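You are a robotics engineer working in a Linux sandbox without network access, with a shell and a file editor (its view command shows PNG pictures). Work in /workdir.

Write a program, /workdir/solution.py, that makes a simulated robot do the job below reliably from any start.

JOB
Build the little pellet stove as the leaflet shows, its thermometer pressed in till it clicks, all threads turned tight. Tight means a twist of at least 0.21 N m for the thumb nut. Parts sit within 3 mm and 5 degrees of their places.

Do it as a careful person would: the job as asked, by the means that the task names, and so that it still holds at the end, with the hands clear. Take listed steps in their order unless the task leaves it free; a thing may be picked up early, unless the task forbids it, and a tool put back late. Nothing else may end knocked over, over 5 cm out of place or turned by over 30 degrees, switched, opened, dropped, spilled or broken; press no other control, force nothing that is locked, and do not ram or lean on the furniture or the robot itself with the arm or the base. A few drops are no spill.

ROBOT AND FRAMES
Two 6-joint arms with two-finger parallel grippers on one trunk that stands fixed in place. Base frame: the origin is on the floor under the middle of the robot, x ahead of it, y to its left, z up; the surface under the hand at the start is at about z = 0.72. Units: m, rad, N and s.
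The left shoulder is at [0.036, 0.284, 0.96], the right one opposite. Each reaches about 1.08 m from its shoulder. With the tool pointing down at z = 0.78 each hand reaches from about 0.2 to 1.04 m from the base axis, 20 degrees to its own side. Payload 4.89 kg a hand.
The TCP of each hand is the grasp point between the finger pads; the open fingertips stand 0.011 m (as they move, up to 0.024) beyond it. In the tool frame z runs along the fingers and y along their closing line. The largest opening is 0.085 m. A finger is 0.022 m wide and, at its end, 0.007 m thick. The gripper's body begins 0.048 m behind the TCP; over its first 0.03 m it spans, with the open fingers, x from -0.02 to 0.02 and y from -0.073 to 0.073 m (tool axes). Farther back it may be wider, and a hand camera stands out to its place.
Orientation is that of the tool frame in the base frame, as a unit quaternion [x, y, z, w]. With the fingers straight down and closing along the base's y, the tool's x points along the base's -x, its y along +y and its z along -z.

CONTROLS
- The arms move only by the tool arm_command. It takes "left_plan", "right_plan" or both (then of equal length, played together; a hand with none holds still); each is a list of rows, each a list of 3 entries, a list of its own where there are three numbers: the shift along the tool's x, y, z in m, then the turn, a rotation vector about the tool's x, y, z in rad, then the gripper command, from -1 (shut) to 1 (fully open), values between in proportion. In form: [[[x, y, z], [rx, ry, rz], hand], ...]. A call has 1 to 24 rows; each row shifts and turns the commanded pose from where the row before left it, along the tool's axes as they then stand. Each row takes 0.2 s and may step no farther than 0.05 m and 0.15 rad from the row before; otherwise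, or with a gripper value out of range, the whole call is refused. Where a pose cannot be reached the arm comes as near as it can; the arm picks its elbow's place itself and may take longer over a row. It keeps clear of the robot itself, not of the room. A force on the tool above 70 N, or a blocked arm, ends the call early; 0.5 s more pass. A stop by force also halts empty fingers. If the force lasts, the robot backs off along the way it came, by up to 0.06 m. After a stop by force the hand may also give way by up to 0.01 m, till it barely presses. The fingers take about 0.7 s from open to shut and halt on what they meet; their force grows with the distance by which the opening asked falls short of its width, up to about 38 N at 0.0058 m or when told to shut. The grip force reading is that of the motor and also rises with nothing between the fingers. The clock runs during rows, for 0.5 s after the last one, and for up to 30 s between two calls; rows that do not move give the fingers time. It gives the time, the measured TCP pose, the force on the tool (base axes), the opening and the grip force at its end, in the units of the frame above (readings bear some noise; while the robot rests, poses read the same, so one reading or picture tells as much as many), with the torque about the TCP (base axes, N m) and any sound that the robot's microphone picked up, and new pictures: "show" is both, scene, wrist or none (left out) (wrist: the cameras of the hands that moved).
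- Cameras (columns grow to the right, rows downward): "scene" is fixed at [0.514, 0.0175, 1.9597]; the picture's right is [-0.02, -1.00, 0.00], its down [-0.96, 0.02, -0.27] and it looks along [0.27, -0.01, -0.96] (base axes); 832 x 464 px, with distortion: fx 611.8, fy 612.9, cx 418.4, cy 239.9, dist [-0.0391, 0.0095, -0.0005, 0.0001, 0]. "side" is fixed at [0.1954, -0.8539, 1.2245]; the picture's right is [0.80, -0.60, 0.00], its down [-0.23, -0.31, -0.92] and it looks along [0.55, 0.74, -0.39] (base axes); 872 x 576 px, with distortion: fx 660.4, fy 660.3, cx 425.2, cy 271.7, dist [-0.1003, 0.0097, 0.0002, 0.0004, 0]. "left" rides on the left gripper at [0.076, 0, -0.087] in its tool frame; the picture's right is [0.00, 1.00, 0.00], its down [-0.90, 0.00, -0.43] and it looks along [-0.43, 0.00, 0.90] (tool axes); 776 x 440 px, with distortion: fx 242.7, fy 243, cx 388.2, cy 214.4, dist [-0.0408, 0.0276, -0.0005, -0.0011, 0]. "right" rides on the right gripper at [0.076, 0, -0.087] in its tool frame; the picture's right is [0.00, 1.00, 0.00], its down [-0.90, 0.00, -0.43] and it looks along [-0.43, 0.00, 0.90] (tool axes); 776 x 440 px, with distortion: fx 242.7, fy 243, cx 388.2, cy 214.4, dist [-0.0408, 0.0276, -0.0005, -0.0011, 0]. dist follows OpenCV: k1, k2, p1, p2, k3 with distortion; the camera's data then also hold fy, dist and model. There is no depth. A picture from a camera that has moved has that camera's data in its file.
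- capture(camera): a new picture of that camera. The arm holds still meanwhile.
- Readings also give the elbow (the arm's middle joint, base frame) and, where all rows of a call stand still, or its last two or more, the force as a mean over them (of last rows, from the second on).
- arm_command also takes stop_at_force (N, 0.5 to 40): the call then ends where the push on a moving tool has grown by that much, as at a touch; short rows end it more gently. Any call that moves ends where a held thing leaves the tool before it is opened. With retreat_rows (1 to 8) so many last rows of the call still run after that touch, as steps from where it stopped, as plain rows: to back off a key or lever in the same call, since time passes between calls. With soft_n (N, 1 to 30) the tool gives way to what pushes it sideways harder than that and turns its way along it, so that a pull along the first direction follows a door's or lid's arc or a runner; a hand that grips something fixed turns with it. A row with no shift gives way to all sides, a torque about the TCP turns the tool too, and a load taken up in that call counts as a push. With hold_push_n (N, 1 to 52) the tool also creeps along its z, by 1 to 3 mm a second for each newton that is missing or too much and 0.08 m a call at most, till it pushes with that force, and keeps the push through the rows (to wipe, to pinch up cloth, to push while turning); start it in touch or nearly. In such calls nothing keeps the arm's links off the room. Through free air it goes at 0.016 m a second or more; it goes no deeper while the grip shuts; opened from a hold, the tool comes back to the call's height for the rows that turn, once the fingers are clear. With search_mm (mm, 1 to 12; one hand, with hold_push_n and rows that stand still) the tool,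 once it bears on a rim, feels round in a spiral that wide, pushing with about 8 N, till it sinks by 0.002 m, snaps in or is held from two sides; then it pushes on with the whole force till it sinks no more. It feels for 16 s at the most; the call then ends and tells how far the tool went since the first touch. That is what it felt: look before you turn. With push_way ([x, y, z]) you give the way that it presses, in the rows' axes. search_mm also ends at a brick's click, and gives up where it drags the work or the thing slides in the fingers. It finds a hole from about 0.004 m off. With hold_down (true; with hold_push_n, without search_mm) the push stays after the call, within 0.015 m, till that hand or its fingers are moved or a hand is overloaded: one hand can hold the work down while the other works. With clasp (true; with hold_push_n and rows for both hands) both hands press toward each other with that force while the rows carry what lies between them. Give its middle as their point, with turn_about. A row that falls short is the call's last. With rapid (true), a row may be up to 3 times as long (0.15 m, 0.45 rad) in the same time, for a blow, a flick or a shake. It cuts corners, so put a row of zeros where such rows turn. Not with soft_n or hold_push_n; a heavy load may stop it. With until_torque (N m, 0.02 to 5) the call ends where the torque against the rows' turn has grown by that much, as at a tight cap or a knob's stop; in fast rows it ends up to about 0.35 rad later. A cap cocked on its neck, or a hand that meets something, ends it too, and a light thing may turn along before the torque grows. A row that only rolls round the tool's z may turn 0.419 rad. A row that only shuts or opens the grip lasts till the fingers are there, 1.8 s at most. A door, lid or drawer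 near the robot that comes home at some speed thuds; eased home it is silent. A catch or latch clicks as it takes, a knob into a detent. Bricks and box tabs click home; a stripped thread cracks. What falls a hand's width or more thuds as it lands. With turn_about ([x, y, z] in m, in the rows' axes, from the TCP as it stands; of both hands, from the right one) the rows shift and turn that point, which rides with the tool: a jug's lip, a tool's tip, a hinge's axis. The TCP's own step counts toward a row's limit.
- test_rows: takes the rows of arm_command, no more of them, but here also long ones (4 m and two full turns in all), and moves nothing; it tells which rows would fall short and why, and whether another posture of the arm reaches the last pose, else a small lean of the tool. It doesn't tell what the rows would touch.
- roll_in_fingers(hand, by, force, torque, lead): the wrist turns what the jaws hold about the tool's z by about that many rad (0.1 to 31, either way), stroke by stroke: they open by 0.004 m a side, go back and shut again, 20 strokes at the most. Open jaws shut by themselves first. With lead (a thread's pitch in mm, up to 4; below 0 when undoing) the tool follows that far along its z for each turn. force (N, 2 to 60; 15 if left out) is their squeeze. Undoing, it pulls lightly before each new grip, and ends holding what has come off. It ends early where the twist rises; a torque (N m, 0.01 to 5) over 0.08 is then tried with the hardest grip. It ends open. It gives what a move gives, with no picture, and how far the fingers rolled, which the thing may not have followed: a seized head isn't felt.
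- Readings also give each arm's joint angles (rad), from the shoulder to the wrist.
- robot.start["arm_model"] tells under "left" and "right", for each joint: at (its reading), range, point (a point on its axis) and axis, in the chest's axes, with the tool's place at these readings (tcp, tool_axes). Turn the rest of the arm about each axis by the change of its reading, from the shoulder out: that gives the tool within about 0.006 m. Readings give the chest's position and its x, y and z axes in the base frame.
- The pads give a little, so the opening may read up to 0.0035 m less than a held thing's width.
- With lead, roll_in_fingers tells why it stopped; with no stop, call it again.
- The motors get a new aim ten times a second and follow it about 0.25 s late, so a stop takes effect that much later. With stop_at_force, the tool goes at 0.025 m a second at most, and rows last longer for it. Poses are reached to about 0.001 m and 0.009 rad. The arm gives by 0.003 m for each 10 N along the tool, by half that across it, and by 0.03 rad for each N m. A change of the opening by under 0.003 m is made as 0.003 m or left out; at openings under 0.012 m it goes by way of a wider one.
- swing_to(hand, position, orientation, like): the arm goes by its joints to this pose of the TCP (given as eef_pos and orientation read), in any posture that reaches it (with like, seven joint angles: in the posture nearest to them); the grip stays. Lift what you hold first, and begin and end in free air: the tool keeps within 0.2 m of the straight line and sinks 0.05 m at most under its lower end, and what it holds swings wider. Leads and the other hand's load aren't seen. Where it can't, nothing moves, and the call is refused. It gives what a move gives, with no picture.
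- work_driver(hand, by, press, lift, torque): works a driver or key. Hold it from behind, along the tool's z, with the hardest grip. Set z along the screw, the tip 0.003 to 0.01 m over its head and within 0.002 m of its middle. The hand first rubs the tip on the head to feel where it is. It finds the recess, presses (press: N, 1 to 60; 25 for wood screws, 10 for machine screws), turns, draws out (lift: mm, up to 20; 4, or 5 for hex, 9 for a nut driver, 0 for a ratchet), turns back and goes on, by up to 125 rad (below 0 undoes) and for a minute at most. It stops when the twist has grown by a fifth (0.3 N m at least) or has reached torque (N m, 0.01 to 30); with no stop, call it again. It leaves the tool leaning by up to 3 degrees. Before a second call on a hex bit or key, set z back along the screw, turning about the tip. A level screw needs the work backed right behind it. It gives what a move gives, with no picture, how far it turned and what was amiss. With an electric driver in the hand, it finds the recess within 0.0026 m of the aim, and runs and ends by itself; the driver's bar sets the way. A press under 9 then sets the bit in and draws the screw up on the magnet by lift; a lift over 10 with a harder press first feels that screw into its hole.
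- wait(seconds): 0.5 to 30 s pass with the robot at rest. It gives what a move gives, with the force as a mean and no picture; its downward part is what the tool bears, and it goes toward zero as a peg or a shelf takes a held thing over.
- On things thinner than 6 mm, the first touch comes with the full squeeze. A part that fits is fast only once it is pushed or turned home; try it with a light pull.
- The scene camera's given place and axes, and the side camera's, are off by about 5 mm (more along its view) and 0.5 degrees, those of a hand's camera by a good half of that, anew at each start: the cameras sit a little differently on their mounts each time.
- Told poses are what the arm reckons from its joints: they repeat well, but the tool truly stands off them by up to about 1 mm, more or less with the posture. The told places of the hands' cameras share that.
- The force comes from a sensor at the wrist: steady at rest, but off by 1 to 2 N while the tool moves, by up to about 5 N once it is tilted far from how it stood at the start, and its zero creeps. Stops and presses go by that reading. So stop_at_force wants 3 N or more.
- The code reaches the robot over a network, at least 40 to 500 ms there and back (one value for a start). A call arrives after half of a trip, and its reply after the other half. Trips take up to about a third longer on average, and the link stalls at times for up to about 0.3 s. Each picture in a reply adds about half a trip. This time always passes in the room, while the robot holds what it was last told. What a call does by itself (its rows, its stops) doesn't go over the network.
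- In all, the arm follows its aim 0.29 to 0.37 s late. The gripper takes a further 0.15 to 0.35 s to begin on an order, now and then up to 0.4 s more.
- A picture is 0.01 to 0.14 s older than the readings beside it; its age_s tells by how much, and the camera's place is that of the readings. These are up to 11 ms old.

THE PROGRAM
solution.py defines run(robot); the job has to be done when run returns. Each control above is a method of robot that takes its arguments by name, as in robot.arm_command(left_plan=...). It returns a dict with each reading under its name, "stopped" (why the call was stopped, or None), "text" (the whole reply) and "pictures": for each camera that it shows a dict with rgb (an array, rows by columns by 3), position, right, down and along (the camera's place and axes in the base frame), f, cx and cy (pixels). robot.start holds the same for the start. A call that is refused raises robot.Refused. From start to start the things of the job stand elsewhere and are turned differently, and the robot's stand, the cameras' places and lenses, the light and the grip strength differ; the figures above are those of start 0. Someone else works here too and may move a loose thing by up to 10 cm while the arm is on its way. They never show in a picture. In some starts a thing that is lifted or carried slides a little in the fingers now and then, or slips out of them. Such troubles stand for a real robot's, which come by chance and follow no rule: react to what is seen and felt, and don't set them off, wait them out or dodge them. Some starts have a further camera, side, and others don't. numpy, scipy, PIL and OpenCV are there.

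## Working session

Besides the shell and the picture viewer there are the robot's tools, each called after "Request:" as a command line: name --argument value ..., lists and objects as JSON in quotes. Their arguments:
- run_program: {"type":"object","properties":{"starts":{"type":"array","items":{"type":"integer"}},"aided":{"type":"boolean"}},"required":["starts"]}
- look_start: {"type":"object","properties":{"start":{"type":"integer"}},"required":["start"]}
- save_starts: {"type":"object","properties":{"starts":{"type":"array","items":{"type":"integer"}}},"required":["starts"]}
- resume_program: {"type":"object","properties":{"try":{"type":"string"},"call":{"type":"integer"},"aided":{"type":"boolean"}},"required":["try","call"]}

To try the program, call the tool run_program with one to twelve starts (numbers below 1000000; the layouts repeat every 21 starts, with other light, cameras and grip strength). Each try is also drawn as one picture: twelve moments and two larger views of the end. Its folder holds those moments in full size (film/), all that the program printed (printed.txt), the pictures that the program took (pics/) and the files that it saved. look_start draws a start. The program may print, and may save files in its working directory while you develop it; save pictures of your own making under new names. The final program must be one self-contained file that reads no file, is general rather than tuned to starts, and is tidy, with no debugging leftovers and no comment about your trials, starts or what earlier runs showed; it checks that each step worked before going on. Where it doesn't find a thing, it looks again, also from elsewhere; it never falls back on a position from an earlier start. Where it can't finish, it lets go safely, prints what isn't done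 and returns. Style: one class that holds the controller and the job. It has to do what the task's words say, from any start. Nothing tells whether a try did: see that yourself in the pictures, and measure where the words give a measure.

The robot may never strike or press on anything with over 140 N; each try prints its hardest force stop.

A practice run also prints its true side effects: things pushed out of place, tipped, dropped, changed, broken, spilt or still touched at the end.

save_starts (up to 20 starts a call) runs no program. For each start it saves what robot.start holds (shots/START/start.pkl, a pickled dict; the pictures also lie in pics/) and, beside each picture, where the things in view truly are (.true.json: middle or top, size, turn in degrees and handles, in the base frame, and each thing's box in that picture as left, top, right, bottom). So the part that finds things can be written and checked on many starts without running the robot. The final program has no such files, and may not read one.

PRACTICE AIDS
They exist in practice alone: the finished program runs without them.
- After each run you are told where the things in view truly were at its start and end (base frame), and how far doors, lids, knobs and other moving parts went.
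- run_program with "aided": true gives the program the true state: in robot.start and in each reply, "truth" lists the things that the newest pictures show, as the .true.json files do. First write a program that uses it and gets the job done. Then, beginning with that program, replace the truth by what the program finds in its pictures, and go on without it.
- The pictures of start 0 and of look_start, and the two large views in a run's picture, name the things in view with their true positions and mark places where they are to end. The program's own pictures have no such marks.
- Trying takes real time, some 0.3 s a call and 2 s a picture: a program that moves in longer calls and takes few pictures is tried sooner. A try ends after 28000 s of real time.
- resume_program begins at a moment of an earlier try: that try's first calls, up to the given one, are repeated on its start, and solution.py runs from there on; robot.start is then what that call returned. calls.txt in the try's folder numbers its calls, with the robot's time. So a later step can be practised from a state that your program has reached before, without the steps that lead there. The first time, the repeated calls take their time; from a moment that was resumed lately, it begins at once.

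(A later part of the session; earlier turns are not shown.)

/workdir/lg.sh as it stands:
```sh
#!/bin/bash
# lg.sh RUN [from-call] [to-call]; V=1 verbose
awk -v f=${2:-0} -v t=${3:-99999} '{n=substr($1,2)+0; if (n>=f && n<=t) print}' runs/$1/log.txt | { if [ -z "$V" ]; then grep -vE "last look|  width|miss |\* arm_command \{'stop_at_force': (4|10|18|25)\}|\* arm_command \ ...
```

```bash
cd /workdir; W=190 ./lg.sh 023_start101 | grep -vE "hold |find .* of \[0\.[6-9]|parent|  lowered" | head -230
```

```text
[3] search base
[3]   find base 0.54 of [0.54 0.53 0.54 0.26 0.17 0.18] (723.6 76.8 720.0 | 0.11) 
[3] table (0.0 -0.8 0.0 | -0.11) 0.84
[6] table (0.9 0.1 0.0 | 0.02) 0.86
[8]   find full rack 0.57 of [0.57 0.52 0.4  0.4  0.28 0.31] (863.5 -207.0 720.0 | -5.35) 
[8]   find grate 0.59 of [0.59 0.55 0.59] (634.1 -459.6 720.0 | 71.44) err [-1.9  0.4 -0.3] yaw 161.0
[8]   find nut 0.48 of [0.48 0.25 0.18] (556.7 210.5 720.0 | -0.00) err [-0.3 -0.5  0.5] yaw 2.0
[8]   find lid 0.29 of [0.24 0.28 0.29] (387.8 359.5 720.0 | -0.00) err [-154.2  -34.5   -1. ] yaw -158.0
[8]   find chimney 0.58 of [0.58 0.28 0.33] (432.1 326.3 720.0 | -0.00) err [-0.9  0.3  0. ] yaw -80.0
[8] search lid
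[8]   find lid 0.33 of [0.28 0.04 0.33] (1124.9 -79.1 720.0 | -0.00) err [ 582.9 -473.1   -1. ] yaw -158.0
[10]   find lid 0.11 of [0.11 0.09 0.1 ] (741.9 -98.1 720.0 | -0.00) err [ 199.9 -492.1   -1. ] yaw -158.0
[12]   find lid 0.07 of [0.04 0.07 0.04] (618.5 -212.9 720.0 | -0.00) err [  76.5 -606.9   -1. ] yaw -158.0
[15]   find lid 0.49 of [0.15 0.49 0.09] (542.8 395.0 720.0 | -0.00) err [ 0.8  1.  -1. ] yaw -158.0
[24] calibrated right 4 0.76 (0.2 0.8 0.8 | -0.23 -0.12 -0.04) (736.4 80.7 720.0 | -0.00)
[33] calibrated left 4 0.74 (-2.1 2.0 -1.4 | -0.10 -0.01 -0.03) (735.8 80.1 720.0 | -0.36)
[33] == checkpoint survey t 102.8 real 119
[33] work place 0.0 (735.8 80.1 720.0 | -0.36) []
[33] == checkpoint near t 102.8 real 120
[33] take brick right lean 0 open 0.08
[48]     probe [0. 0. 0.] [ 0.187  0.138 16.106] [ 0.1 -0.2  0.3] [0.   0.04 0.  ]
[49]     probe [0. 0. 0.] [-0.013  0.038 14.906] [ 0.  -0.4  0.1] [ 0.01  0.05 -0.  ]
[50]     probe [0. 0. 0.] [ 0.087  0.038 14.406] [-0.3  0.2  0.1] [ 0.04 -0.03  0.  ]
[51]     probe [0. 0. 0.] [ 0.187  0.138 13.106] [-0.2 -0.5  0.5] [ 0.02  0.06 -0.  ]
[52]     probe [0. 0. 0.] [ 0.287  0.238 11.806] [0.  0.  0.1] [ 0.01  0.   -0.  ]
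[53]     probe [0. 0. 0.] [ 0.587  0.239 11.106] [-0.2 -0.1  0.2] [ 0.05  0.01 -0.  ]
[54]     probe [0. 0. 0.] [ 0.687  0.339 10.006] [-0.2 -0.6  0.2] [ 0.06  0.08 -0.  ]
[56]     probe [-1 -1  0] [-0.913 -0.762 11.206] [ 0.2 -0.3 -0.4] [-0.02  0.02  0.  ]
[57]     probe [-1 -1  0] [-0.913 -0.862  9.906] [ 0.2 -0.4 -0.2] [-0.01  0.06  0.  ]
[60]     snug [-0.847 -0.463  5.305] [ 2.5 -1.2  0.6]
[62]   before release [-0.941  0.394  2.971] 0.2
[67]   seat brick 0.93 0.92 [-0.512  0.18  -0.02 ] 1.0 err [ 2.   0.3 -0. ] yaw -90.0
[67] == checkpoint step 0 brick t 168.8 real 169
[67] take brick right lean 0 open 0.08
[81]     probe [0. 0. 0.] [-0.297  0.339 16.046] [-0.2  0.4  0.7] [ 0.04 -0.03  0.  ]
[82]     probe [0. 0. 0.] [-0.398  0.139 14.546] [0.3 0.2 0.3] [-0.02 -0.03  0.  ]
[83]     probe [0. 0. 0.] [-0.398  0.139 14.246] [-0.1 -0.2  0.3] [ 0.04  0.05 -0.  ]
[84]     probe [0. 0. 0.] [-0.297  0.339 13.046] [0.4 0.4 0.3] [-0.03 -0.02  0.  ]
[85]     probe [0. 0. 0.] [-0.198  0.139 11.746] [0.  0.3 0.2] [-0.   -0.02  0.  ]
[86]     probe [0. 0. 0.] [-0.198  0.039 10.746] [0.2 0.4 0.3] [-0.02 -0.04  0.  ]
[89]     snug [-0.299 -0.661  4.946] [0.  0.3 0.1]
[90]     snug [-0.198 -0.999  4.947] [0.  3.3 0.4]
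[92]   before release [-0.112 -0.554  4.58 ] 0.4
[97]   seat brick 0.96 0.97 [ 0.228 -0.828  0.343] 1.6 err [ 1.9 -0.1  0.3] yaw 90.0
[97] == checkpoint step 1 brick t 225.7 real 220
[97] take brick right lean 0 open 0.08
[112]     probe [0. 0. 0.] [-0.505 -0.502 23.004] [ 0.5 -0.1  0. ] [-0.09  0.02  0.  ]
[114]     probe [1 0 0] [-0.205 -0.402 24.804] [ 0.1 -0.5 -0.2] [-0.03  0.07  0.  ]
[116]     probe [ 1 -1  0] [ 0.095 -1.402 25.504] [ 0.  -0.9  0.1] [-0.02  0.14  0.  ]
[118]     probe [ 1 -2  0] [-0.105 -2.602 26.304] [ 0.2 -0.2 -0.3] [-0.01  0.05  0.  ]
[119]     probe [ 1 -2  0] [ 0.095 -2.402 25.704] [ 0.6 -0.3  0.3] [-0.07  0.06  0.  ]
[121]     probe [ 2 -2  0] [ 1.395 -2.303 26.404] [ 0.4  0.  -0.1] [-0.05  0.02  0.  ]
[122]     probe [ 2 -2  0] [ 1.395 -2.203 25.104] [ 0.6 -0.3  0. ] [-0.08  0.08  0.  ]
[124]     probe [ 2 -1  0] [ 0.595 -1.903 26.304] [ 0.  -0.5  0. ] [-0.01  0.09  0.  ]
[126]     probe [ 0 -2  0] [-0.805 -2.102 27.404] [ 0.5 -0.4  0. ] [-0.07  0.07  0.  ]
[128]     probe [ 0 -1  0] [-1.205 -1.702 28.204] [-0.1 -0.5 -0.4] [-0.02  0.07  0.  ]
[130]     probe [ 0 -3  0] [-0.905 -3.002 29.604] [ 0.3 -0.4 -0.3] [-0.08  0.08  0.  ]
[132]     probe [-1 -2  0] [-1.605 -2.702 31.104] [ 0.1 -0.3 -0.2] [-0.02  0.06  0.  ]
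[133]     probe [-1 -2  0] [-1.705 -2.602 29.804] [ 0.4 -0.4 -0.4] [-0.06  0.09  0.  ]
[135]     probe [-1 -1  0] [-1.905 -1.302 30.604] [ 0.1  0.  -0.4] [ 0.01  0.04 -0.  ]
[136]     probe [-1 -1  0] [-1.605 -1.202 29.304] [ 0.1  0.2 -0.1] [ 0.01 -0.01  0.  ]
[137]     probe [-1 -1  0] [-1.505 -1.402 28.304] [ 0.5 -0.1  0. ] [-0.07  0.02  0.  ]
[139]     probe [2 0 0] [ 1.295 -0.803 29.304] [0.7 0.1 0. ] [-0.11  0.    0.  ]
[141]     probe [3 0 0] [ 1.895 -0.103 30.604] [ 0.4 -0.4 -0.5] [-0.06  0.05  0.  ]
[143]     probe [2 1 0] [ 1.195  0.297 31.604] [ 0.7 -0.6 -0.4] [-0.1   0.09  0.  ]
[145]     probe [1 1 0] [ 0.295  0.698 32.404] [ 0.8 -0.1 -0.5] [-0.11  0.03  0.  ]
[147]     probe [2 2 0] [ 1.095  1.597 33.204] [-0.4 -0.7 -0.5] [ 0.05  0.09 -0.  ]
[149]     probe [-2 -2  0] [-2.605 -2.002 34.304] [ 0.3  0.  -0.7] [-0.05  0.01  0.  ]
[150]     probe [-2 -2  0] [-2.705 -2.202 33.004] [0.  0.  0.1] [-0.01  0.01  0.  ]
[151]     probe [-2 -2  0] [-2.705 -2.202 33.004] [ 0.3  0.  -0.4] [-0.05  0.02  0.  ]
[152]     probe [-2 -2  0] [-2.305 -2.002 31.904] [ 0.1 -0.4 -0.1] [-0.01  0.06  0.  ]
[153]     probe [-2 -2  0] [-2.905 -3.002 30.604] [ 0.2 -0.3  0.1] [-0.02  0.04  0.  ]
[154]     probe [-2 -2  0] [-3.205 -3.002 29.204] [ 0.1 -0.1  0.3] [-0.01  0.04  0.  ]
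[155]     probe [-2 -2  0] [-2.905 -3.002 28.104] [ 0.3 -0.5 -0.3] [-0.04  0.08  0.  ]
[157]     probe [-1  0  0] [-2.505 -0.902 29.304] [-0.1  0.1 -1. ] [ 0.01 -0.04  0.  ]
[158]     probe [-1  0  0] [-2.305 -0.602 28.104] [ 0.2 -0.2 -0.3] [-0.03  0.01  0.  ]
[159]     probe [-1  0  0] [-2.205 -0.602 27.604] [-0.1 -0.5 -0.2] [ 0.02  0.05 -0.  ]
[160]     probe [-1  0  0] [-2.105 -0.702 26.304] [-0.2 -0.5 -0.3] [ 0.03  0.08 -0.  ]
[162]     probe [-2 -1  0] [-2.405 -1.502 27.604] [-0.5 -0.2 -0.4] [ 0.09  0.04 -0.  ]
[164]     probe [-2  0  0] [-2.605 -0.202 28.404] [ 0.3 -0.3 -0.4] [-0.05  0.05  0.  ]
[166]     probe [0 1 0] [-1.005  0.198 29.804] [ 0.2 -0.4 -0.7] [-0.04  0.08  0.  ]
[168]     probe [-1  1  0] [-1.805  0.698 30.204] [-0.3 -0.6 -0.5] [ 0.05  0.1  -0.  ]
[170]     probe [-3  0  0] [-3.505 -0.502 31.504] [ 0.2 -0.3 -0.1] [-0.03  0.04  0.  ]
[171]     probe [-3  0  0] [-3.505 -0.402 30.004] [ 0.2 -0.4  0.1] [-0.01  0.07  0.  ]
[173]     probe [-2  1  0] [-2.805  0.298 31.704] [-0.1 -0.3 -0.8] [ 0.02  0.07 -0.  ]
[175]     probe [-1  2  0] [-2.305  1.298 32.204] [ 0.2 -0.1 -0.5] [-0.01  0.03  0.  ]
[176]     probe [-1  2  0] [-2.105  1.198 31.004] [-0.5  0.1 -0.4] [ 0.08 -0.02  0.  ]
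[178]     probe [-2  2  0] [-2.905  1.898 32.104] [-0.2  0.2 -0.4] [ 0.02  0.   -0.  ]
[179]     probe [-2  2  0] [-2.805  1.798 31.404] [-0.4  0.2 -0.6] [ 0.04  0.   -0.  ]
[180]     probe [-2  2  0] [-2.605  1.598 30.304] [-0.2 -0.2 -0.3] [ 0.01  0.05 -0.  ]
[181]     probe [-2  2  0] [-2.805  1.798 28.904] [-0.4 -0.3 -0.4] [ 0.04  0.07 -0.  ]
[183]     probe [0 2 0] [-1.205  1.998 30.004] [ 0.  -0.1  0. ] [-0.    0.02  0.  ]
[184]     probe [0 2 0] [-1.105  1.998 29.804] [ 0.  -0.2 -0.6] [-0.01  0.04  0.  ]
[185]     probe [0 2 0] [-1.405  1.898 28.704] [-0.4  0.1 -0.1] [ 0.04  0.   -0.  ]
[186]     probe [0 2 0] [-1.005  1.898 27.304] [-0.2 -0.2 -0.1] [ 0.01  0.05 -0.  ]
[187]     probe [0 2 0] [-0.805  1.898 26.804] [-0.3  0.2  0. ] [ 0.03 -0.01  0.  ]
[188]     probe [0 2 0] [-0.905  2.098 25.704] [-0.3 -0.1 -0.3] [ 0.01  0.04 -0.  ]
[189]     probe [0 2 0] [-0.905  1.998 24.204] [-0.1 -0.3  0. ] [-0.    0.05  0.  ]
[190]     probe [0 2 0] [-0.905  1.898 23.904] [ 0.1 -0.2 -0.2] [-0.04  0.05  0.  ]
[191]     probe [0 2 0] [-0.505  1.998 22.504] [ 0.2 -0.4 -0.3] [-0.02  0.07  0.  ]
[193]     probe [1 2 0] [ 0.195  1.298 23.504] [ 0.2 -0.3 -0.5] [-0.03  0.05  0.  ]
[194]     probe [1 2 0] [ 0.395  1.198 22.004] [ 0.2 -0.5 -0.6] [-0.01  0.09  0.  ]
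[198]   before release [-0.761  1.504 18.481] 0.5
[206]     probe [0. 0. 0.] [-0.757  0.794 23.196] [ 0.1 -0.3  0.5] [-0.01  0.02  0.  ]
[207]     probe [0. 0. 0.] [-0.657  0.795 22.696] [ 0.2 -0.4  0.2] [-0.02  0.04  0.  ]
[208]     probe [0. 0. 0.] [-0.657  0.695 21.496] [-0.3  0.1  0.7] [ 0.04 -0.01  0.  ]
[209]     probe [0. 0. 0.] [-0.657  0.795 20.396] [ 0.1 -0.1  0.7] [-0.01  0.    0.  ]
[210]     probe [0. 0. 0.] [-0.657  0.795 19.996] [-0.3 -0.1  0.2] [ 0.05  0.01 -0.  ]
[211]     probe [0. 0. 0.] [-0.257  0.695 18.596] [-0.5 -0.2  0.5] [ 0.07  0.05 -0.  ]
[213]     probe [-1 -1  0] [-1.056 -0.706 20.196] [-0.9 -0.5  0.2] [ 0.15  0.08 -0.  ]
[215]     probe [-2 -1  0] [-1.956 -0.106 20.796] [-0.4 -0.3  0.7] [ 0.06  0.03 -0.  ]
[216]     probe [-2 -1  0] [-1.856 -0.006 19.496] [-0.3  0.   0.6] [ 0.04  0.02 -0.  ]
[217]     probe [-2 -1  0] [-2.356 -0.806 17.996] [-0.1  0.3  1. ] [ 0.02 -0.06  0.  ]
[220]     snug [-2.657  0.394 13.996] [ 0.   0.2 -0.3]
[221]     snug [-2.557  1.127 14.096] [ 0.6 -2.6  0.5]
[223]   before release [-2.183  1.071 11.88 ] 0.3
[228]   seat brick 0.93 0.76 [-0.06   1.569 -0.175] 0.5 err [ 1.5  0.7 -0.2] yaw -90.0
[228] == checkpoint step 2 brick t 443.7 real 415
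[228] take brick right lean 0 open 0.08
[244]     probe [0. 0. 0.] [-0.551  0.808 23.755] [-0.2 -0.4  0. ] [ 0.03  0.07 -0.  ]
[246]     probe [ 0 -1  0] [-0.152 -0.192 24.555] [-0.5  0.1  0.3] [ 0.05 -0.01  0.  ]
[247]     probe [ 0 -1  0] [ 0.048 -0.492 23.255] [0.  0.3 0.3] [-0.01 -0.07  0.  ]
[249]     probe [0 1 0] [ 0.349  1.808 24.355] [-0.4  0.   0. ] [ 0.04 -0.01  0.  ]
[250]     probe [0 1 0] [ 0.349  1.908 24.355] [-0.3  0.4 -0.1] [ 0.03 -0.05  0.  ]
[251]     probe [0 1 0] [ 0.349  2.108 23.055] [-0.4  0.3  0.1] [ 0.05 -0.04  0.  ]
[252]     probe [0 1 0] [ 0.15   2.208 21.955] [-0.4  0.3 -0.3] [ 0.04 -0.04  0.  ]
[253]     probe [0 1 0] [-0.051  1.308 20.755] [-0.2  0.4  0.1] [ 0.02 -0.05  0.  ]
[254]     probe [0 1 0] [ 0.049  1.308 19.255] [-0.6  0.3  0.4] [ 0.07 -0.05  0.  ]
[256]     probe [-1  1  0] [-0.851  1.909 20.555] [0.  0.2 0.4] [-0.   -0.07  0.  ]
[257]     probe [-1  1  0] [-0.951  1.709 19.455] [ 0.1  0.1 -0.1] [-0.04 -0.04  0.  ]
[258]     probe [-1  1  0] [-0.951  1.709 19.455] [-0.1  0.1 -0.2] [-0.01 -0.04  0.  ]
[259]     probe [-1  1  0] [-0.812  1.608 18.656] [-1.  -0.4  1.7] [ 0.15 -0.1   0.  ]
[261]     probe [-2  1  0] [-2.651  1.61  19.255] [0.1 0.5 0. ] [-0.05 -0.09  0.  ]
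[263]     probe [0 2 0] [-0.281  2.808 20.156] [-0.2  0.2  0.3] [ 0.02 -0.06  0.  ]
[264]     probe [0 2 0] [ 0.088  2.607 19.456] [ 0.  -0.7  1.8] [ 0.17 -0.11  0.  ]
[266]     probe [-1  0  0] [-1.551  1.009 19.855] [-0.5  0.4 -0.2] [ 0.08 -0.07  0.  ]
[268]     probe [-2  2  0] [-2.55   2.509 20.755] [ 0.  -0.1  0.2] [-0.    0.01  0.  ]
[269]     probe [-2  2  0] [-2.081  2.909 19.856] [-0.1 -0.3  0.4] [ 0.04  0.02 -0.  ]
[270]     probe [-2  2  0] [-2.012  2.709 19.356] [-1.1 -1.1  2. ] [ 0.17 -0.06  0.  ]
[272]     probe [-3  0  0] [-3.251  1.11  19.655] [-0.6  0.9 -0.2] [ 0.09 -0.12  0.  ]
[274]     probe [-1  2  0] [-1.35   2.909 20.555] [-0.1  0.6 -0.1] [ 0.01 -0.1   0.  ]
[276]     probe [0 3 0] [-0.65   3.708 21.755] [-0.2 -0.5  0.3] [ 0.03  0.05 -0.  ]
[277]     probe [0 3 0] [-0.58   3.708 20.656] [ 0.2 -0.2  0.8] [ 0.05 -0.05  0.  ]
[279]     probe [1 2 0] [ 0.85   2.908 22.155] [-0.4  0.6  0.1] [ 0.07 -0.1   0.  ]
[281]     probe [1 1 0] [ 0.349  2.108 22.455] [-0.4  1.2  0.5] [ 0.03 -0.18  0.  ]
[283]     probe [2 2 0] [ 1.75   2.307 24.455] [-0.3  0.8  0.2] [ 0.02 -0.14  0.  ]
[285]     probe [2 1 0] [ 2.05   2.307 24.655] [ 0.   0.6 -0.2] [-0.03 -0.1   0.  ]
[287]     probe [1 0 0] [ 0.949  0.508 25.655] [-0.3  0.  -0.2] [ 0.01 -0.03  0.  ]
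[288]     probe [1 0 0] [ 0.949  0.508 25.155] [ 0.   0.5 -0.5] [-0.02 -0.08  0.  ]
[290]     probe [2 0 0] [ 2.049  1.007 25.455] [-0.8  0.2 -0.3] [ 0.11 -0.03  0.  ]
[292]     probe [-2  0  0] [-2.151  1.409 26.655] [-0.2  0.5  0.2] [ 0.04 -0.09  0.  ]
[294]     probe [-1 -1  0] [-1.052 -0.391 27.355] [-0.5  0.   0.3] [ 0.05  0.01 -0.  ]
[295]     probe [-1 -1  0] [-1.052 -0.391 27.355] [-0.5  0.4  0.3] [ 0.06 -0.05  0.  ]
[297]     probe [-2 -1  0] [-1.652  0.109 27.655] [0.  0.4 0.2] [-0.   -0.06  0.  ]
[298]     probe [-2 -1  0] [-1.852  0.009 26.255] [-0.2  0.4  0.2] [ 0.03 -0.07  0.  ]
[300]     probe [ 1 -1  0] [ 0.348 -0.192 27.855] [-1.   0.6  0.3] [ 0.13 -0.1   0.  ]
[302]     probe [-2 -2  0] [-2.152 -0.891 28.455] [-0.7  0.2  0.2] [ 0.08 -0.06  0.  ]
[304]     probe [-1 -2  0] [-1.553 -1.491 29.755] [-0.8  0.5  0.1] [ 0.09 -0.08  0.  ]
[306]     probe [ 0 -2  0] [-0.252 -0.992 30.755] [-0.6  0.3  0.4] [ 0.09 -0.06  0.  ]
[308]     probe [ 1 -2  0] [ 0.647 -1.392 31.655] [-0.3  0.2  0.5] [ 0.03 -0.05  0.  ]
[309]     probe [ 1 -2  0] [ 0.447 -1.392 30.355] [-0.5  0.6  0.2] [ 0.09 -0.11  0.  ]
[311]     probe [ 2 -1  0] [ 1.748 -0.193 31.355] [-0.5  0.8  0.3] [ 0.07 -0.12  0.  ]
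[313]     probe [3 0 0] [ 2.849  0.806 32.955] [-0.4  0.6 -0.2] [ 0.03 -0.07  0.  ]
[315]     probe [ 2 -2  0] [ 1.748 -0.893 33.655] [-0.5  0.3  0.1] [ 0.06 -0.05  0.  ]
[318]   before release [-0.004 -1.691  9.707] 0.2
[323]   seat brick 0.83 0.87 [ 0.296 -1.17  -0.422] 2.5 err [ 1.8  1.  -0.4] yaw -90.0
[323] == checkpoint step 3 brick t 605.7 real 548
[323] take guard right lean 0 open 0.033
[327]   both 0.68 (837.1 -202.1 726.0 | -0.19 -3.67 -5.87) err [ 1.4  0.1 -0.1] tilt 3 yaw -96.0
[327] take guard right lean 0 open 0.021
[331]   both 0.69 (837.5 -202.0 726.0 | -0.21 -4.03 -5.98) err [ 1.7  0.2 -0.1] tilt 3 yaw -96.0
[345]     probe [0. 0. 0.] [ 0.071 -0.458 15.763] [ 0.1  0.5 -0.3] [ 0.   -0.06  0.  ]
[346]     probe [0. 0. 0.] [ 0.171 -0.458 15.063] [-0.1  0.  -0.1] [ 0.02  0.   -0.  ]
[347]     probe [0. 0. 0.] [-0.013 -0.474 13.43 ] [-0.1  0.1 -0.1] [ 0.02 -0.02  0.  ]
[348]     probe [0. 0. 0.] [-0.129 -0.558 12.663] [-0.2  0.4  0.2] [ 0.03 -0.06  0.  ]
[349]     probe [0. 0. 0.] [-0.229 -0.558 11.463] [-0.2  0.4  0.2] [ 0.05 -0.07  0.  ]
[351]     probe [-1  1  0] [-0.73   0.611 13.303] [0.2 0.  0.1] [ 0.04 -0.02  0.  ]
[352]     probe [-1  1  0] [-0.93   0.711 11.603] [0.4 0.5 0.2] [ 0.02 -0.06  0.  ]
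[353]     probe [-1  1  0] [-0.83   0.511 11.103] [0.6 0.1 0.1] [-0.01 -0.01  0.  ]
[354]     probe [-1  1  0] [-0.73   0.711  9.803] [0.4 0.1 0.5] [-0.   -0.02  0.  ]
[357]     snug [-0.869  0.446  2.889] [ 2.  -0.7 -0.5]
[360]   before release [-0.616  0.28   1.875] 1.6
[365]   seat guard 0.9 0.94 [0.348 1.636 1.638] 3.6 err [1.3 1.3 1.6] tilt 3 yaw 90.0
[365] == checkpoint step 4 guard t 687.2 real 623
[365] take grate right lean 0 open 0.033
[382]     probe [0. 0. 0.] [-0.239 -0.758 10.524] [-0.4  0.1 -0.4] [ 0.07 -0.04  0.  ]
[384]     probe [-1  0  0] [-1.039 -0.658 11.524] [0.1 0.5 0.2] [-0.01 -0.08  0.  ]
[386]     probe [0 1 0] [-0.04   0.542 12.024] [0.  0.3 0.4] [ 0.02 -0.05  0.  ]
[387]     probe [0 1 0] [-0.14   0.342 11.624] [-0.1  0.2  0.6] [ 0.04 -0.03  0.  ]
[388]     probe [0 1 0] [-0.239  0.042 10.424] [-0.5  0.3  0.7] [ 0.1  -0.05  0.  ]
[390]     probe [-1  1  0] [-1.14   0.442 11.824] [-0.7  0.6  0.2] [ 0.12 -0.11  0.  ]
[392]     probe [-2  2  0] [-1.54   1.441 12.324] [-0.5  0.5  0.3] [ 0.11 -0.07  0.  ]
[394]     probe [-2  1  0] [-2.44   0.341 13.324] [-0.3  0.8  0.6] [ 0.07 -0.13  0.  ]
[396]     probe [-1  2  0] [-1.24   1.142 14.124] [-0.5  0.2  0.3] [ 0.1  -0.06  0.  ]
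[398]     probe [-2  0  0] [-2.339 -0.559 15.824] [-0.4  0.2 -0.1] [ 0.08 -0.02  0.  ]
[400]     probe [-3  0  0] [-3.039 -0.36  16.324] [-0.5  0.  -0.1] [ 0.1  0.  -0. ]
[402]     probe [-2 -1  0] [-1.838 -1.459 17.224] [-0.4  0.2 -0.1] [ 0.07 -0.02  0.  ]
[404]     probe [-1 -1  0] [-1.138 -1.758 18.624] [-0.1  0.5  0.1] [ 0.03 -0.07  0.  ]
[406]     probe [0 2 0] [-0.14   1.342 19.624] [-0.3  0.5  0.3] [ 0.05 -0.06  0.  ]
[408]     probe [0 3 0] [ 0.059  1.942 20.624] [-0.2  0.2  0.2] [ 0.06 -0.02  0.  ]
[409]     probe [0 3 0] [ 0.159  1.742 19.924] [0.  0.6 0.3] [ 0.01 -0.08  0.  ]
[411]     probe [1 2 0] [ 0.96   1.243 20.524] [-0.6  0.4 -0.3] [ 0.08 -0.04  0.  ]
[413]     probe [1 1 0] [ 1.06   0.443 21.324] [-0.2  0.5  0. ] [ 0.03 -0.08  0.  ]
[415]     probe [1 0 0] [ 0.461 -0.657 22.224] [0.2 0.3 0. ] [ 0.01 -0.01  0.  ]
[416]     probe [1 0 0] [ 0.461 -0.657 21.424] [-0.2  0.7  0. ] [ 0.06 -0.08  0.  ]
[418]     probe [ 0 -1  0] [-0.138 -1.858 22.324] [0.1 0.3 0. ] [-0.01 -0.06  0.  ]
[419]     probe [ 0 -1  0] [-0.138 -1.958 21.724] [-0.1  0.  -0.3] [ 0.01 -0.02  0.  ]
[420]     probe [ 0 -1  0] [ 0.062 -1.458 20.424] [0.1 0.2 0.1] [-0.02 -0.02  0.  ]
[421]     probe [ 0 -1  0] [-0.038 -1.358 19.424] [ 0.  -0.1 -0.2] [0.   0.01 0.  ]
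[422]     probe [ 0 -1  0] [-0.038 -1.558 18.224] [0.1 0.  0.2] [-0.03  0.01  0.  ]
[423]     probe [ 0 -1  0] [-0.138 -1.558 17.524] [0.  0.2 0.2] [-0.01 -0.03  0.  ]
[424]     probe [ 0 -1  0] [-0.338 -1.758 16.524] [ 0.2 -0.3  0. ] [-0.04  0.04  0.  ]
[425]     probe [ 0 -1  0] [-0.338 -1.758 15.824] [ 0.1  0.  -0.3] [-0.03 -0.01  0.  ]
[426]     probe [ 0 -1  0] [-0.238 -1.858 14.124] [-0.3  0.3  0.3] [ 0.03 -0.06  0.  ]
[427]     probe [ 0 -1  0] [-0.038 -1.558 13.224] [ 0.1  0.1 -0.3] [-0.02  0.    0.  ]
[428]     probe [ 0 -1  0] [-0.038 -1.358 12.624] [-0.2  0.5  0.2] [ 0.02 -0.06  0.  ]
[429]     probe [ 0 -1  0] [-0.138 -1.458 11.424] [0.1 0.  0.3] [0.   0.01 0.  ]
[430]     probe [ 0 -1  0] [-0.238 -1.658 10.524] [0.1 0.4 0.3] [ 0.   -0.05  0.  ]
[431]     probe [ 0 -1  0] [-0.238 -1.958  9.524] [0.1 0.3 0.1] [-0.02 -0.04  0.  ]
[432]     probe [ 0 -1  0] [-0.338 -1.958  7.924] [-0.2  0.3  0.1] [ 0.04 -0.04  0.  ]
[433]     probe [ 0 -1  0] [-0.249 -1.958  7.828] [-0.2  0.7  1.3] [ 0.06 -0.07  0.  ]
[435]     probe [ 1 -1  0] [ 0.762 -1.757  8.124] [ 0.1  0.1 -0.1] [ 0.01 -0.01  0.  ]
[436]     probe [ 1 -1  0] [ 0.851 -1.857  7.728] [0.  0.1 1.3] [ 0.03  0.01 -0.  ]
[438]     probe [ 0 -2  0] [ 0.162 -2.758  8.424] [-0.3  0.4  0.4] [ 0.06 -0.08  0.  ]
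[440]     probe [-1 -2  0] [-1.138 -2.658  9.424] [-0.1  0.4 -0.1] [ 0.04 -0.07  0.  ]
[442]     probe [2 2 0] [ 1.96   1.344 10.424] [-0.2  0.5  0.1] [ 0.04 -0.06  0.  ]
[444]     probe [2 1 0] [ 2.76   0.544 11.224] [-0.4  0.5 -0.1] [ 0.05 -0.06  0.  ]
[446]     probe [2 0 0] [ 1.761 -0.556 12.324] [-0.3  0.1  0. ] [ 0.06 -0.01  0.  ]
[447]     probe [2 0 0] [ 1.561 -0.657 11.524] [-0.3  0.2  0.1] [ 0.04 -0.03  0.  ]
[448]     probe [2 0 0] [ 1.561 -0.857  9.724] [-0.2  0.2  0.2] [ 0.05 -0.02  0.  ]
```

View /workdir/runs/023_start101/film.png

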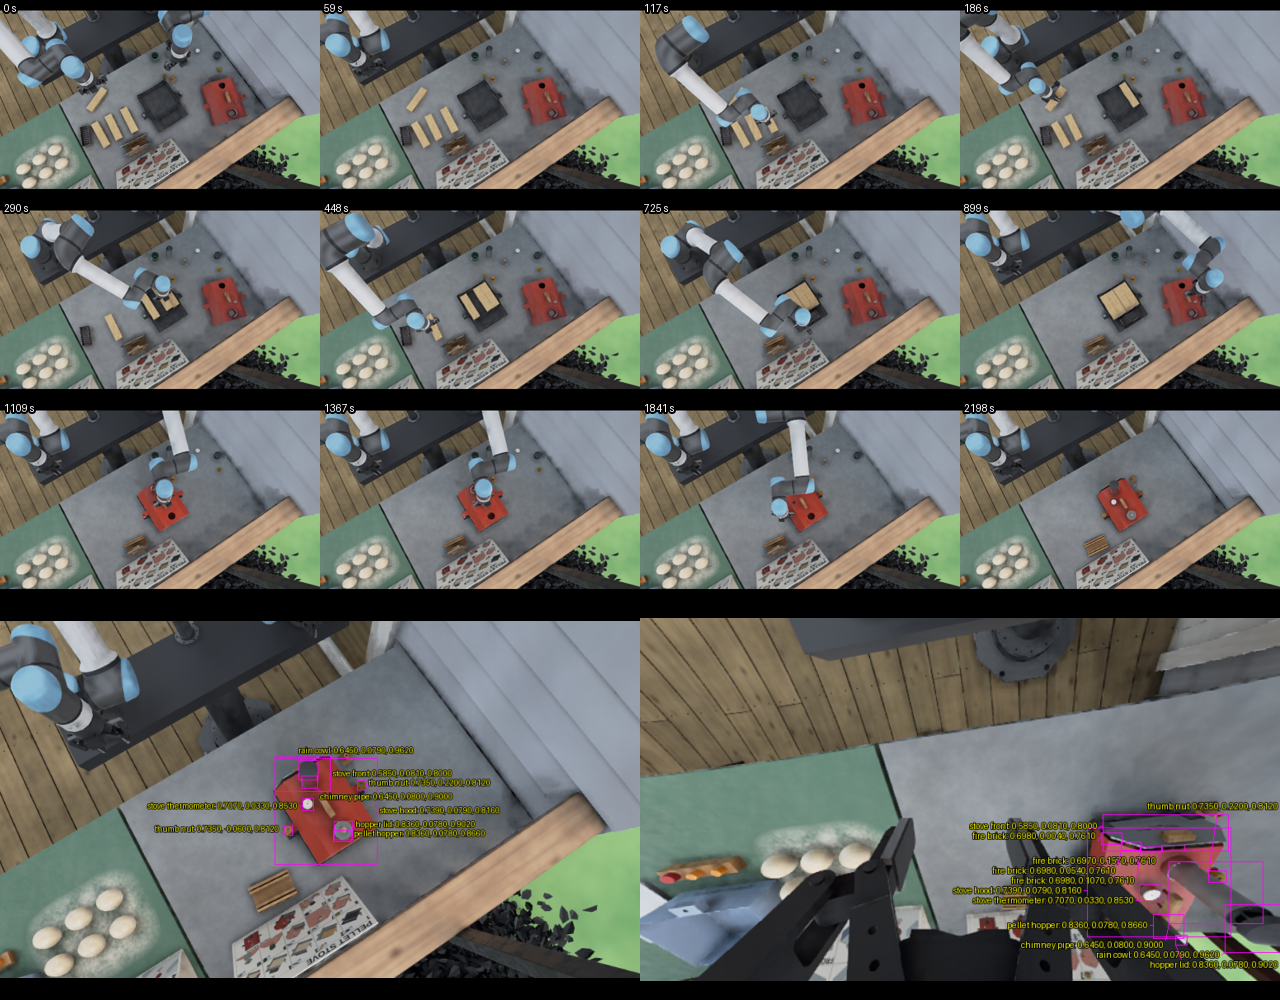

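```bash
cd /workdir; sed -i 's/grep -vE "last look|/grep -vE "    probe|    snug|last look|/' lg.sh; cat > tmp/t.py <<'EOF'
import re,glob,numpy as np
R=[]
for f in glob.glob('/workdir/runs/023_*/log.txt'):
    for l in open(f):
        if 'probe' in l:
            g=[np.array(x.split(),float) for x in re.findall(r'\[([^\]]*)\]',l)[1:]]
            if abs(g[2][2])<0.8 and np.linalg.norm(g[2])<1.3: R.append(np.r_[g[2],g[3]])
R=np.array(R); print(len(R),R.std(0).round(3))
for k in(0,1):
    for d in (.11,.12,.13,.14,.15,.16): 
        r=R[:,3+k]+d*R[:,k]; print(k,d,round(np.median(abs(r))*1.48,4),np.percentile(abs(r),[90,99]).round(3))
EOF
./py tmp/t.py; W=170 ./lg.sh 023_start101 448 | grep -vE "hold |find .* of \[0\.[6-9]|parent" | head -120
```

```text
1620 [0.404 0.365 0.367 0.058 0.054 0.   ]
0 0.11 0.0192 [0.035 0.065]
0 0.12 0.0178 [0.032 0.068]
0 0.13 0.0163 [0.028 0.072]
0 0.14 0.0148 [0.028 0.076]
0 0.15 0.0148 [0.03 0.08]
0 0.16 0.0178 [0.032 0.086]
1 0.11 0.0163 [0.032 0.081]
1 0.12 0.0148 [0.028 0.082]
1 0.13 0.0148 [0.026 0.085]
1 0.14 0.0148 [0.026 0.086]
1 0.15 0.0148 [0.025 0.085]
1 0.16 0.0178 [0.028 0.09 ]
[464]   lowered F [ 0.   0.  -1.7] M [-0.11  0.    0.01] [ 2.363 -2.667  8.352]
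[465]   searched F [-1.1  0.1  1.2] [-0.073 -0.937  0.526]
[466]   before release [ 0.049 -0.792  0.556] 0.8
[471]   seat grate 0.73 0.75 [ 0.51  -1.023  0.198] 0.6 err [ 1.4  0.5 -0.1] yaw -90.0
[471] == checkpoint step 5 grate t 868.1 real 762
[474]   find base 0.45 of [0.45] (736.8 79.4 720.0 | -0.72) 
[474]   find base 0.45 of [0.45 0.2  0.21] (736.8 79.4 720.0 | -0.72) 
[474]   find base 0.45 of [0.45 0.45 0.2  0.21 0.08 0.08 0.04] (736.8 79.4 720.0 | -0.72) 
[474] take hood left lean 0 open 0.047
[585]   lowered F [-0.1  0.6 -4.6] M [0.25 0.18 0.09] [ 2.594 -1.292 19.088]
[586]   lowered F [ 0.4  0.5 -5.2] M [-0.29  0.09  0.07] [ 2.695 -1.316 19.088]
[587]   before release [ 2.89  -1.231 19.094] 0.2
[682]   lowered F [ 0.   0.4 -5.1] M [-0.25  0.11  0.  ] [-0.814 -3.213 19.549]
[683]   lowered F [ 0.4  0.1 -5. ] M [-0.3   0.15 -0.02] [-0.715 -2.906 19.549]
[684]   before release [-1.2   -3.029 19.167] 1.5
[769]   lowered F [-1.5  1.2 -6.2] M [-0.13 -0.08  0.28] [-0.438 -0.534  0.558]
[770]   before release [-0.696 -0.381  0.865] 0.1
[775]   seat hood 0.82 0.83 [-0.7   -0.532 -0.276] 0.2 err [ 1.1  0.3 -0.5] yaw -90.0
[775] == checkpoint step 6 hood t 1382.0 real 1273
[775] take nut left lean 0 open 0.058
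[779]   both 0.67 (557.3 210.7 720.0 | -0.00) err [ 0.3 -0.3  0.5] yaw 2.0
[790]   lowered F [0.1 1.2 0.7] M [-0.15  0.07  0.05] [-0.791  0.509  7.179]
[791]   before release [-0.631  0.494  7.162] 0.2
[792]   rolled 18.5 [-3.326  0.596  3.672]
[793]   rolled 15.708 [-2.408  0.753  1.962]
[794]   rolled 3.979 [-0.406  0.749  1.451]
[799]   seat nut 0.84 0.83 [-0.851 -0.08  -0.457] 1.2 err [ 0.7 -0.2  0. ] yaw -38.0
[799] == checkpoint step 7 nut t 1588.6 real 1510
[799] take nut left lean 15 open 0.058
[803]   both 0.74 (726.1 573.4 720.0 | -0.00) err [ 1.1 -0.6  0.5] yaw -80.0
[807] park nut (734.8 500.0 720.0 | -45.00)
[815] take nut left lean 0 open 0.058
[830]   lowered F [ 0.4  1.2 -0.1] M [-0.16  0.06  0.02] [ 0.289 -0.029 12.679]
[831]   searched F [0.7 0.8 0.8] [ 2.362 -0.167  7.679]
[832]   before release [ 2.384 -0.286  7.53 ] 0.2
[833]   rolled 18.326 [0.286 0.372 4.04 ]
[834]   rolled 15.708 [0.618 0.474 1.133]
[835]   rolled 3.595 [ 2.18  -0.162  0.825]
[840]   seat nut 0.8 0.81 [ 0.776  1.191 -0.289] 1.8 err [ 1.  -0.   0.2] yaw -168.0
[840] == checkpoint step 8 nut t 1850.3 real 1816
[840] take thermometer left lean 7 open 0.064
[842] take thermometer left lean 7 open 0.064
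[856]   lowered F [1.5 0.9 0.2] M [-0.16  0.07  0.04] [ 1.012 -0.276 23.739]
[857]   searched F [0.5 0.8 0.3] [ 0.738 -0.177  9.638]
[858]   lowered F [0.6 0.9 0.5] M [-0.12  0.13  0.04] [ 0.835 -0.277  9.338]
[859]   before release [ 1.76  -0.387  9.387] 2.3
[866]   pressed 15 6.7 [ 2.4  0.6 15. ] []
[867]   pressed 25 6.0 [ 1.6  1.6 25.2] []
[868]   pressed 35 -1.1 [-0.2  3.6 35. ] ['heard: snap']
[874]   seat thermometer 0.81 0.83 [ 1.29  -0.116  0.574] 0.9 err [0.9 0.3 0.7] yaw -90.0
[874] == checkpoint step 9 thermometer t 1930.2 real 1905
[877]   find base 0.56 of [0.56] (736.3 79.8 720.0 | -0.27) 
[877] take front right lean 0 open 0.079
[903]   lowered F [ 0.8 -0.4 -2.2] M [ 0.04 -0.01  0.01] [ 1.095  0.926 -0.021]
[904]   before release [0.893 0.961 0.283] 2.1
[909]   seat front 0.71 0.87 [-1.948  0.627  0.161] 2.1 err [ 1.   0.3 -0.2] tilt 2 yaw -90.0
[909] == checkpoint step 10 front t 2001.8 real 1966
[909] take hopper left lean 0 open 0.085
[912]   find hopper 0.50 of [0.5] (405.9 225.2 720.0 | -0.00) err [0.9 0.2 0.6] yaw -67.0
[912]   find hopper 0.50 of [0.5  0.11] (405.9 225.2 720.0 | -0.00) err [0.9 0.2 0.6] yaw -67.0
[912]   find hopper 0.50 of [0.5  0.5  0.   0.14] (405.9 225.2 720.0 | -0.00) err [0.9 0.2 0.6] yaw -67.0
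[925]   lowered F [ 0.2  1.2 -0.2] M [-0.2   0.16  0.03] [0.855 0.26  9.486]
[926]   searched F [0.7 2.  0.7] [-0.563 -1.19  -1.608]
[927]   before release [-0.558 -1.149 -1.522] 0.7
[932]   seat hopper 0.74 0.77 [-0.946 -1.004 -0.245] 0.3 err [0.8 0.2 0.4] yaw -67.0
[932] == checkpoint step 11 hopper t 2059.6 real 2034
[932] take lid left lean 0 open 0.049
[945]   lowered F [0.5 1.4 0.5] M [-0.17  0.11  0.05] [ 0.425 -0.33   0.525]
[946]   before release [ 0.37  -0.314  0.41 ] 0.3
[951]   seat lid 0.92 0.93 [-0.46  -0.009  0.25 ] 0.0 err [ 1.   0.  -1.4] yaw 172.0
[951] == checkpoint step 12 lid t 2099.9 real 2072
[951] take chimney left lean 0 open 0.076
[964]   lowered F [ 2.2  0.6 -0.1] M [-0.24 -0.01  0.06] [ 0.635 -0.055 13.908]
[965]   searched F [1.3 1.6 2.3] [ 0.12   0.411 -0.278]
[966]   before release [ 3.971 -0.869 -1.025] 1.1
[971]   seat chimney 0.91 0.96 [ 1.38   0.3   -0.758] 0.2 err [ 1.1 -0.5 -0.8] yaw -96.0
[971] == checkpoint step 13 chimney t 2143.7 real 2126
[971] take cowl left lean 22 open 0.084
[988]   lowered F [-0.6  2.5  0. ] M [-0.33 -0.07 -0.11] [-0.179 -0.074  1.782]
[989]   before release [-0.303 -0.077  1.534] 0.5
[994]   seat cowl 0.73 0.74 [-0.196  0.136  0.974] 0.5 err [ 0.7  0.3 -1. ] yaw -132.0
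[994] == checkpoint step 14 cowl t 2192.8 real 2176
[994] back (1.0 -1.6 0.0 | -0.16)
```

```bash
cd /workdir; cat > tmp/probe.py <<'EOF'
import re,sys,numpy as np
np.set_printoptions(precision=2,suppress=True,linewidth=200)
run,lo,hi=sys.argv[1],int(sys.argv[2]),int(sys.argv[3])
for l in open(f'/workdir/runs/{run}/log.txt'):
    n=int(l[1:l.index(']')])
    if lo<=n<=hi:
        if 'probe' in l:
            g=[np.array(x.split(),float) for x in re.findall(r'\[([^\]]*)\]',l)[1:]]
            r=g[3][:2]+.14*g[2][:2]*(len(sys.argv)<5)
            if np.linalg.norm(r)>.05 or g[2][2]>1.2: print(n,g[0][:2],g[1].round(1),g[2],r)
        elif 'hold' in l or 'before' in l or 'miss' in l or 'parent' in l: print(l[:150].rstrip())
EOF
./py tmp/probe.py 023_start101 472 775 | head -70
```

```text
[474]   parent base 0.55 (-0.0 0.5 0.0 | 0.00 0.00 0.09)
[485]   hold 0.52 (-0.0 0.1 -0.2 | -0.02 0.00 0.01) 0.62 (-1.7 0.1 -0.4 | -0.01 0.11 0.02) F [ 0.8  0.7 -6.7]
[487]   hold 0.54 (-0.0 -0.1 -0.1 | 0.01 0.03 0.01) 0.63 (-1.8 -0.1 -0.0 | 0.02 0.30 0.01) F [ 0.2  0.9 -6.3]
[490]     miss (0.6 -2.4 -0.2 | -0.45 -0.20 0.03)
524 [-1. -1.] [ 0.2 -3.8 19.7] [-1.  -0.2  0.4] [-0.05  0.05]
567 [2. 1.] [ 2.  -0.5 19.2] [-0.2 -0.1  0.9] [0.   0.08]
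573 [ 0. -3.] [ 0.2 -4.7 19.4] [-0.5  0.   0.7] [-0.01  0.08]
583 [ 2. -1.] [ 2.5 -2.4 19.3] [-0.7  0.   4.2] [-0.12  0.17]
[587]   hold 0.55 (0.0 0.0 -0.0 | -0.01 -0.00 0.01) 0.59 (-2.3 0.1 0.2 | -0.01 0.34 0.01) F [ 0.2  1.  -5.5]
[587]   before release [ 2.89  -1.231 19.094] 0.2
[590]   hold 0.60 (-0.0 -0.1 -0.1 | 0.00 0.03 0.02) 0.65 (-2.0 0.0 0.2 | 0.01 0.53 0.01) F [ 0.6 -0.1 -7.2]
[591]     miss (0.3 0.4 -0.2 | 0.25 -0.17 0.00)
619 [2. 2.] [ 2.4  1.8 19.8] [0.3 0.2 0.6] [-0.05 -0.03]
622 [1. 2.] [ 1.5  2.  19.7] [0.3 0.3 0.2] [-0.04 -0.05]
626 [0. 2.] [ 0.6  1.8 19.1] [ 0.3 -0.1  0.7] [-0.04 -0.06]
634 [2. 0.] [ 2.4  0.3 19.8] [ 0.  -0.4  0.3] [-0.02 -0.07]
635 [2. 0.] [ 2.1 -0.  19.4] [-0.7 -0.3  2. ] [-0.12 -0.4 ]
640 [3. 0.] [ 3.8  0.4 19.5] [-0.3 -0.2  0.2] [-0.05 -0.04]
641 [3. 0.] [ 3.8  0.1 19.5] [-0.1 -0.3  0.3] [-0.04 -0.04]
642 [3. 0.] [ 3.5  0.1 19.2] [-0.5  0.1  3.7] [-0.17  0.09]
644 [ 2. -1.] [ 2.5 -1.2 19.3] [0.4 0.  1.8] [-0.05 -0.17]
647 [0. 3.] [ 0.9  2.8 19.4] [0.  0.  0.6] [-0.03 -0.17]
650 [-2.  2.] [-0.9  1.9 19.2] [ 0.1 -0.2  0.3] [-0.03 -0.11]
654 [-1.  0.] [-0.6  1.  18.1] [0.  0.1 0.9] [-0.03  0.16]
656 [-1. -1.] [-0.2 -1.1 19.3] [0.3 0.9 0.9] [-0.03  0.06]
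661 [-2.  1.] [-1.5  1.2 17.1] [-0.9  0.6  0.5] [-0.12  0.02]
662 [-2.  1.] [-1.1  1.4 16. ] [-0.5  0.5  0.3] [-0.14  0.05]
664 [-2.  0.] [-1.   0.4 16.6] [ 0.1  0.1 -0.4] [ 0.04 -0.04]
666 [-2.  0.] [-1.5  0.3 14.9] [-0.3  0.4 -0.3] [-0.1   0.02]
668 [-2. -1.] [-1.3 -0.5 15.4] [-0.3  0.4 -0.2] [ 0.04 -0.03]
670 [-3.  0.] [-1.6  0.1 17.6] [2.6 0.7 0.2] [0.6  0.05]
672 [ 0. -2.] [-0.8 -0.2 17.9] [ 0.   1.4 -0.1] [-0.06  0.25]
674 [ 1. -2.] [-0.  -0.3 19.8] [-0.4  1.7 -0.5] [-0.07  0.34]
676 [-1. -2.] [-0.6 -1.1 20.2] [0.2 1.9 0.9] [0.02 0.13]
678 [-2. -2.] [-1.7 -2.4 20.8] [ 2.   0.8 -0.2] [0.46 0.04]
[684]   hold 0.58 (0.1 -0.1 0.0 | 0.01 0.03 0.01) 0.69 (-2.1 -0.0 0.8 | 0.00 1.27 0.03) F [ 0.1  0.3 -5.9]
[684]   before release [-1.2   -3.029 19.167] 1.5
[687]   hold 0.65 (-0.1 -0.1 -0.1 | 0.00 0.02 0.02) 0.66 (-0.1 -0.1 -0.1 | 0.00 0.14 0.02) F [ 0.8  0.8 -7.6]
[690]     miss (0.5 -0.7 -0.0 | -0.10 0.21 -0.05)
725 [1. 0.] [ 1.7 -0.1 18.9] [-0.1  0.1  0.4] [-0.01  0.07]
726 [1. 0.] [ 1.7 -0.4 19. ] [-0.1  0.1  0.5] [-0.    0.08]
729 [-1. -1.] [ 0.2 -1.1 18.8] [0.  1.5 2.3] [-0.09  0.02]
732 [0. 3.] [ 1.1  2.7 18.9] [-0.2  0.3  2.2] [-0.1  -0.23]
735 [0. 2.] [ 1.7  1.8 19. ] [ 0.5 -0.8  2.5] [-0.01  0.04]
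738 [2. 0.] [ 2.5 -0.6 19.1] [-0.6  0.   3.4] [-0.15  0.11]
741 [-1. -2.] [ 0.4 -2.6 19.1] [ 0.3 -0.5  0.4] [-0.04  0.12]
744 [-2. -2.] [-0.8 -2.7 19. ] [-0.1  0.4  2. ] [-0.07 -0.16]
747 [0. 1.] [ 1.   1.1 18.5] [ 0.5 -0.4  0.7] [-0.02  0.12]
751 [1. 1.] [ 1.9  0.8 18.1] [-0.6 -0.2  1.5] [-0.12  0.1 ]
753 [-1.  0.] [ 0.1 -0.2 18.4] [ 0.  -0.1  0.7] [-0.05  0.09]
756 [-2. -1.] [-0.7 -1.2 18.4] [0.5 2.  2. ] [-0.03  0.18]
759 [1. 2.] [ 2.1  1.5 18.7] [ 0.  -0.3  0. ] [-0.01 -0.05]
760 [1. 2.] [ 2.1  1.4 18.7] [-0.2 -0.8  3.7] [-0.05  0.05]
762 [-2.  0.] [-0.5 -0.3 18.4] [0.3 0.2 0.2] [ 0.04 -0.04]
765 [-2.  0.] [-0.6 -0.5 15.5] [-0.1  0.3  0.4] [-0.03  0.05]
766 [-2.  0.] [-0.8 -0.7 14.4] [-0.5  0.5  0.5] [-0.08  0.05]
767 [-2.  0.] [-0.7 -0.6 13.1] [-0.3  0.   0.5] [-0.07  0.03]
768 [-2.  0.] [-0.9 -0.6 11.9] [-0.6 -0.1  0. ] [-0.07  0.03]
[770]   hold 0.68 (-0.0 -0.1 -0.2 | 0.01 0.03 -0.01) 0.68 (-0.0 -0.1 -0.3 | 0.00 0.34 -0.01) F [-1.7  1.2 -5.1]
[770]   before release [-0.696 -0.381  0.865] 0.1
```

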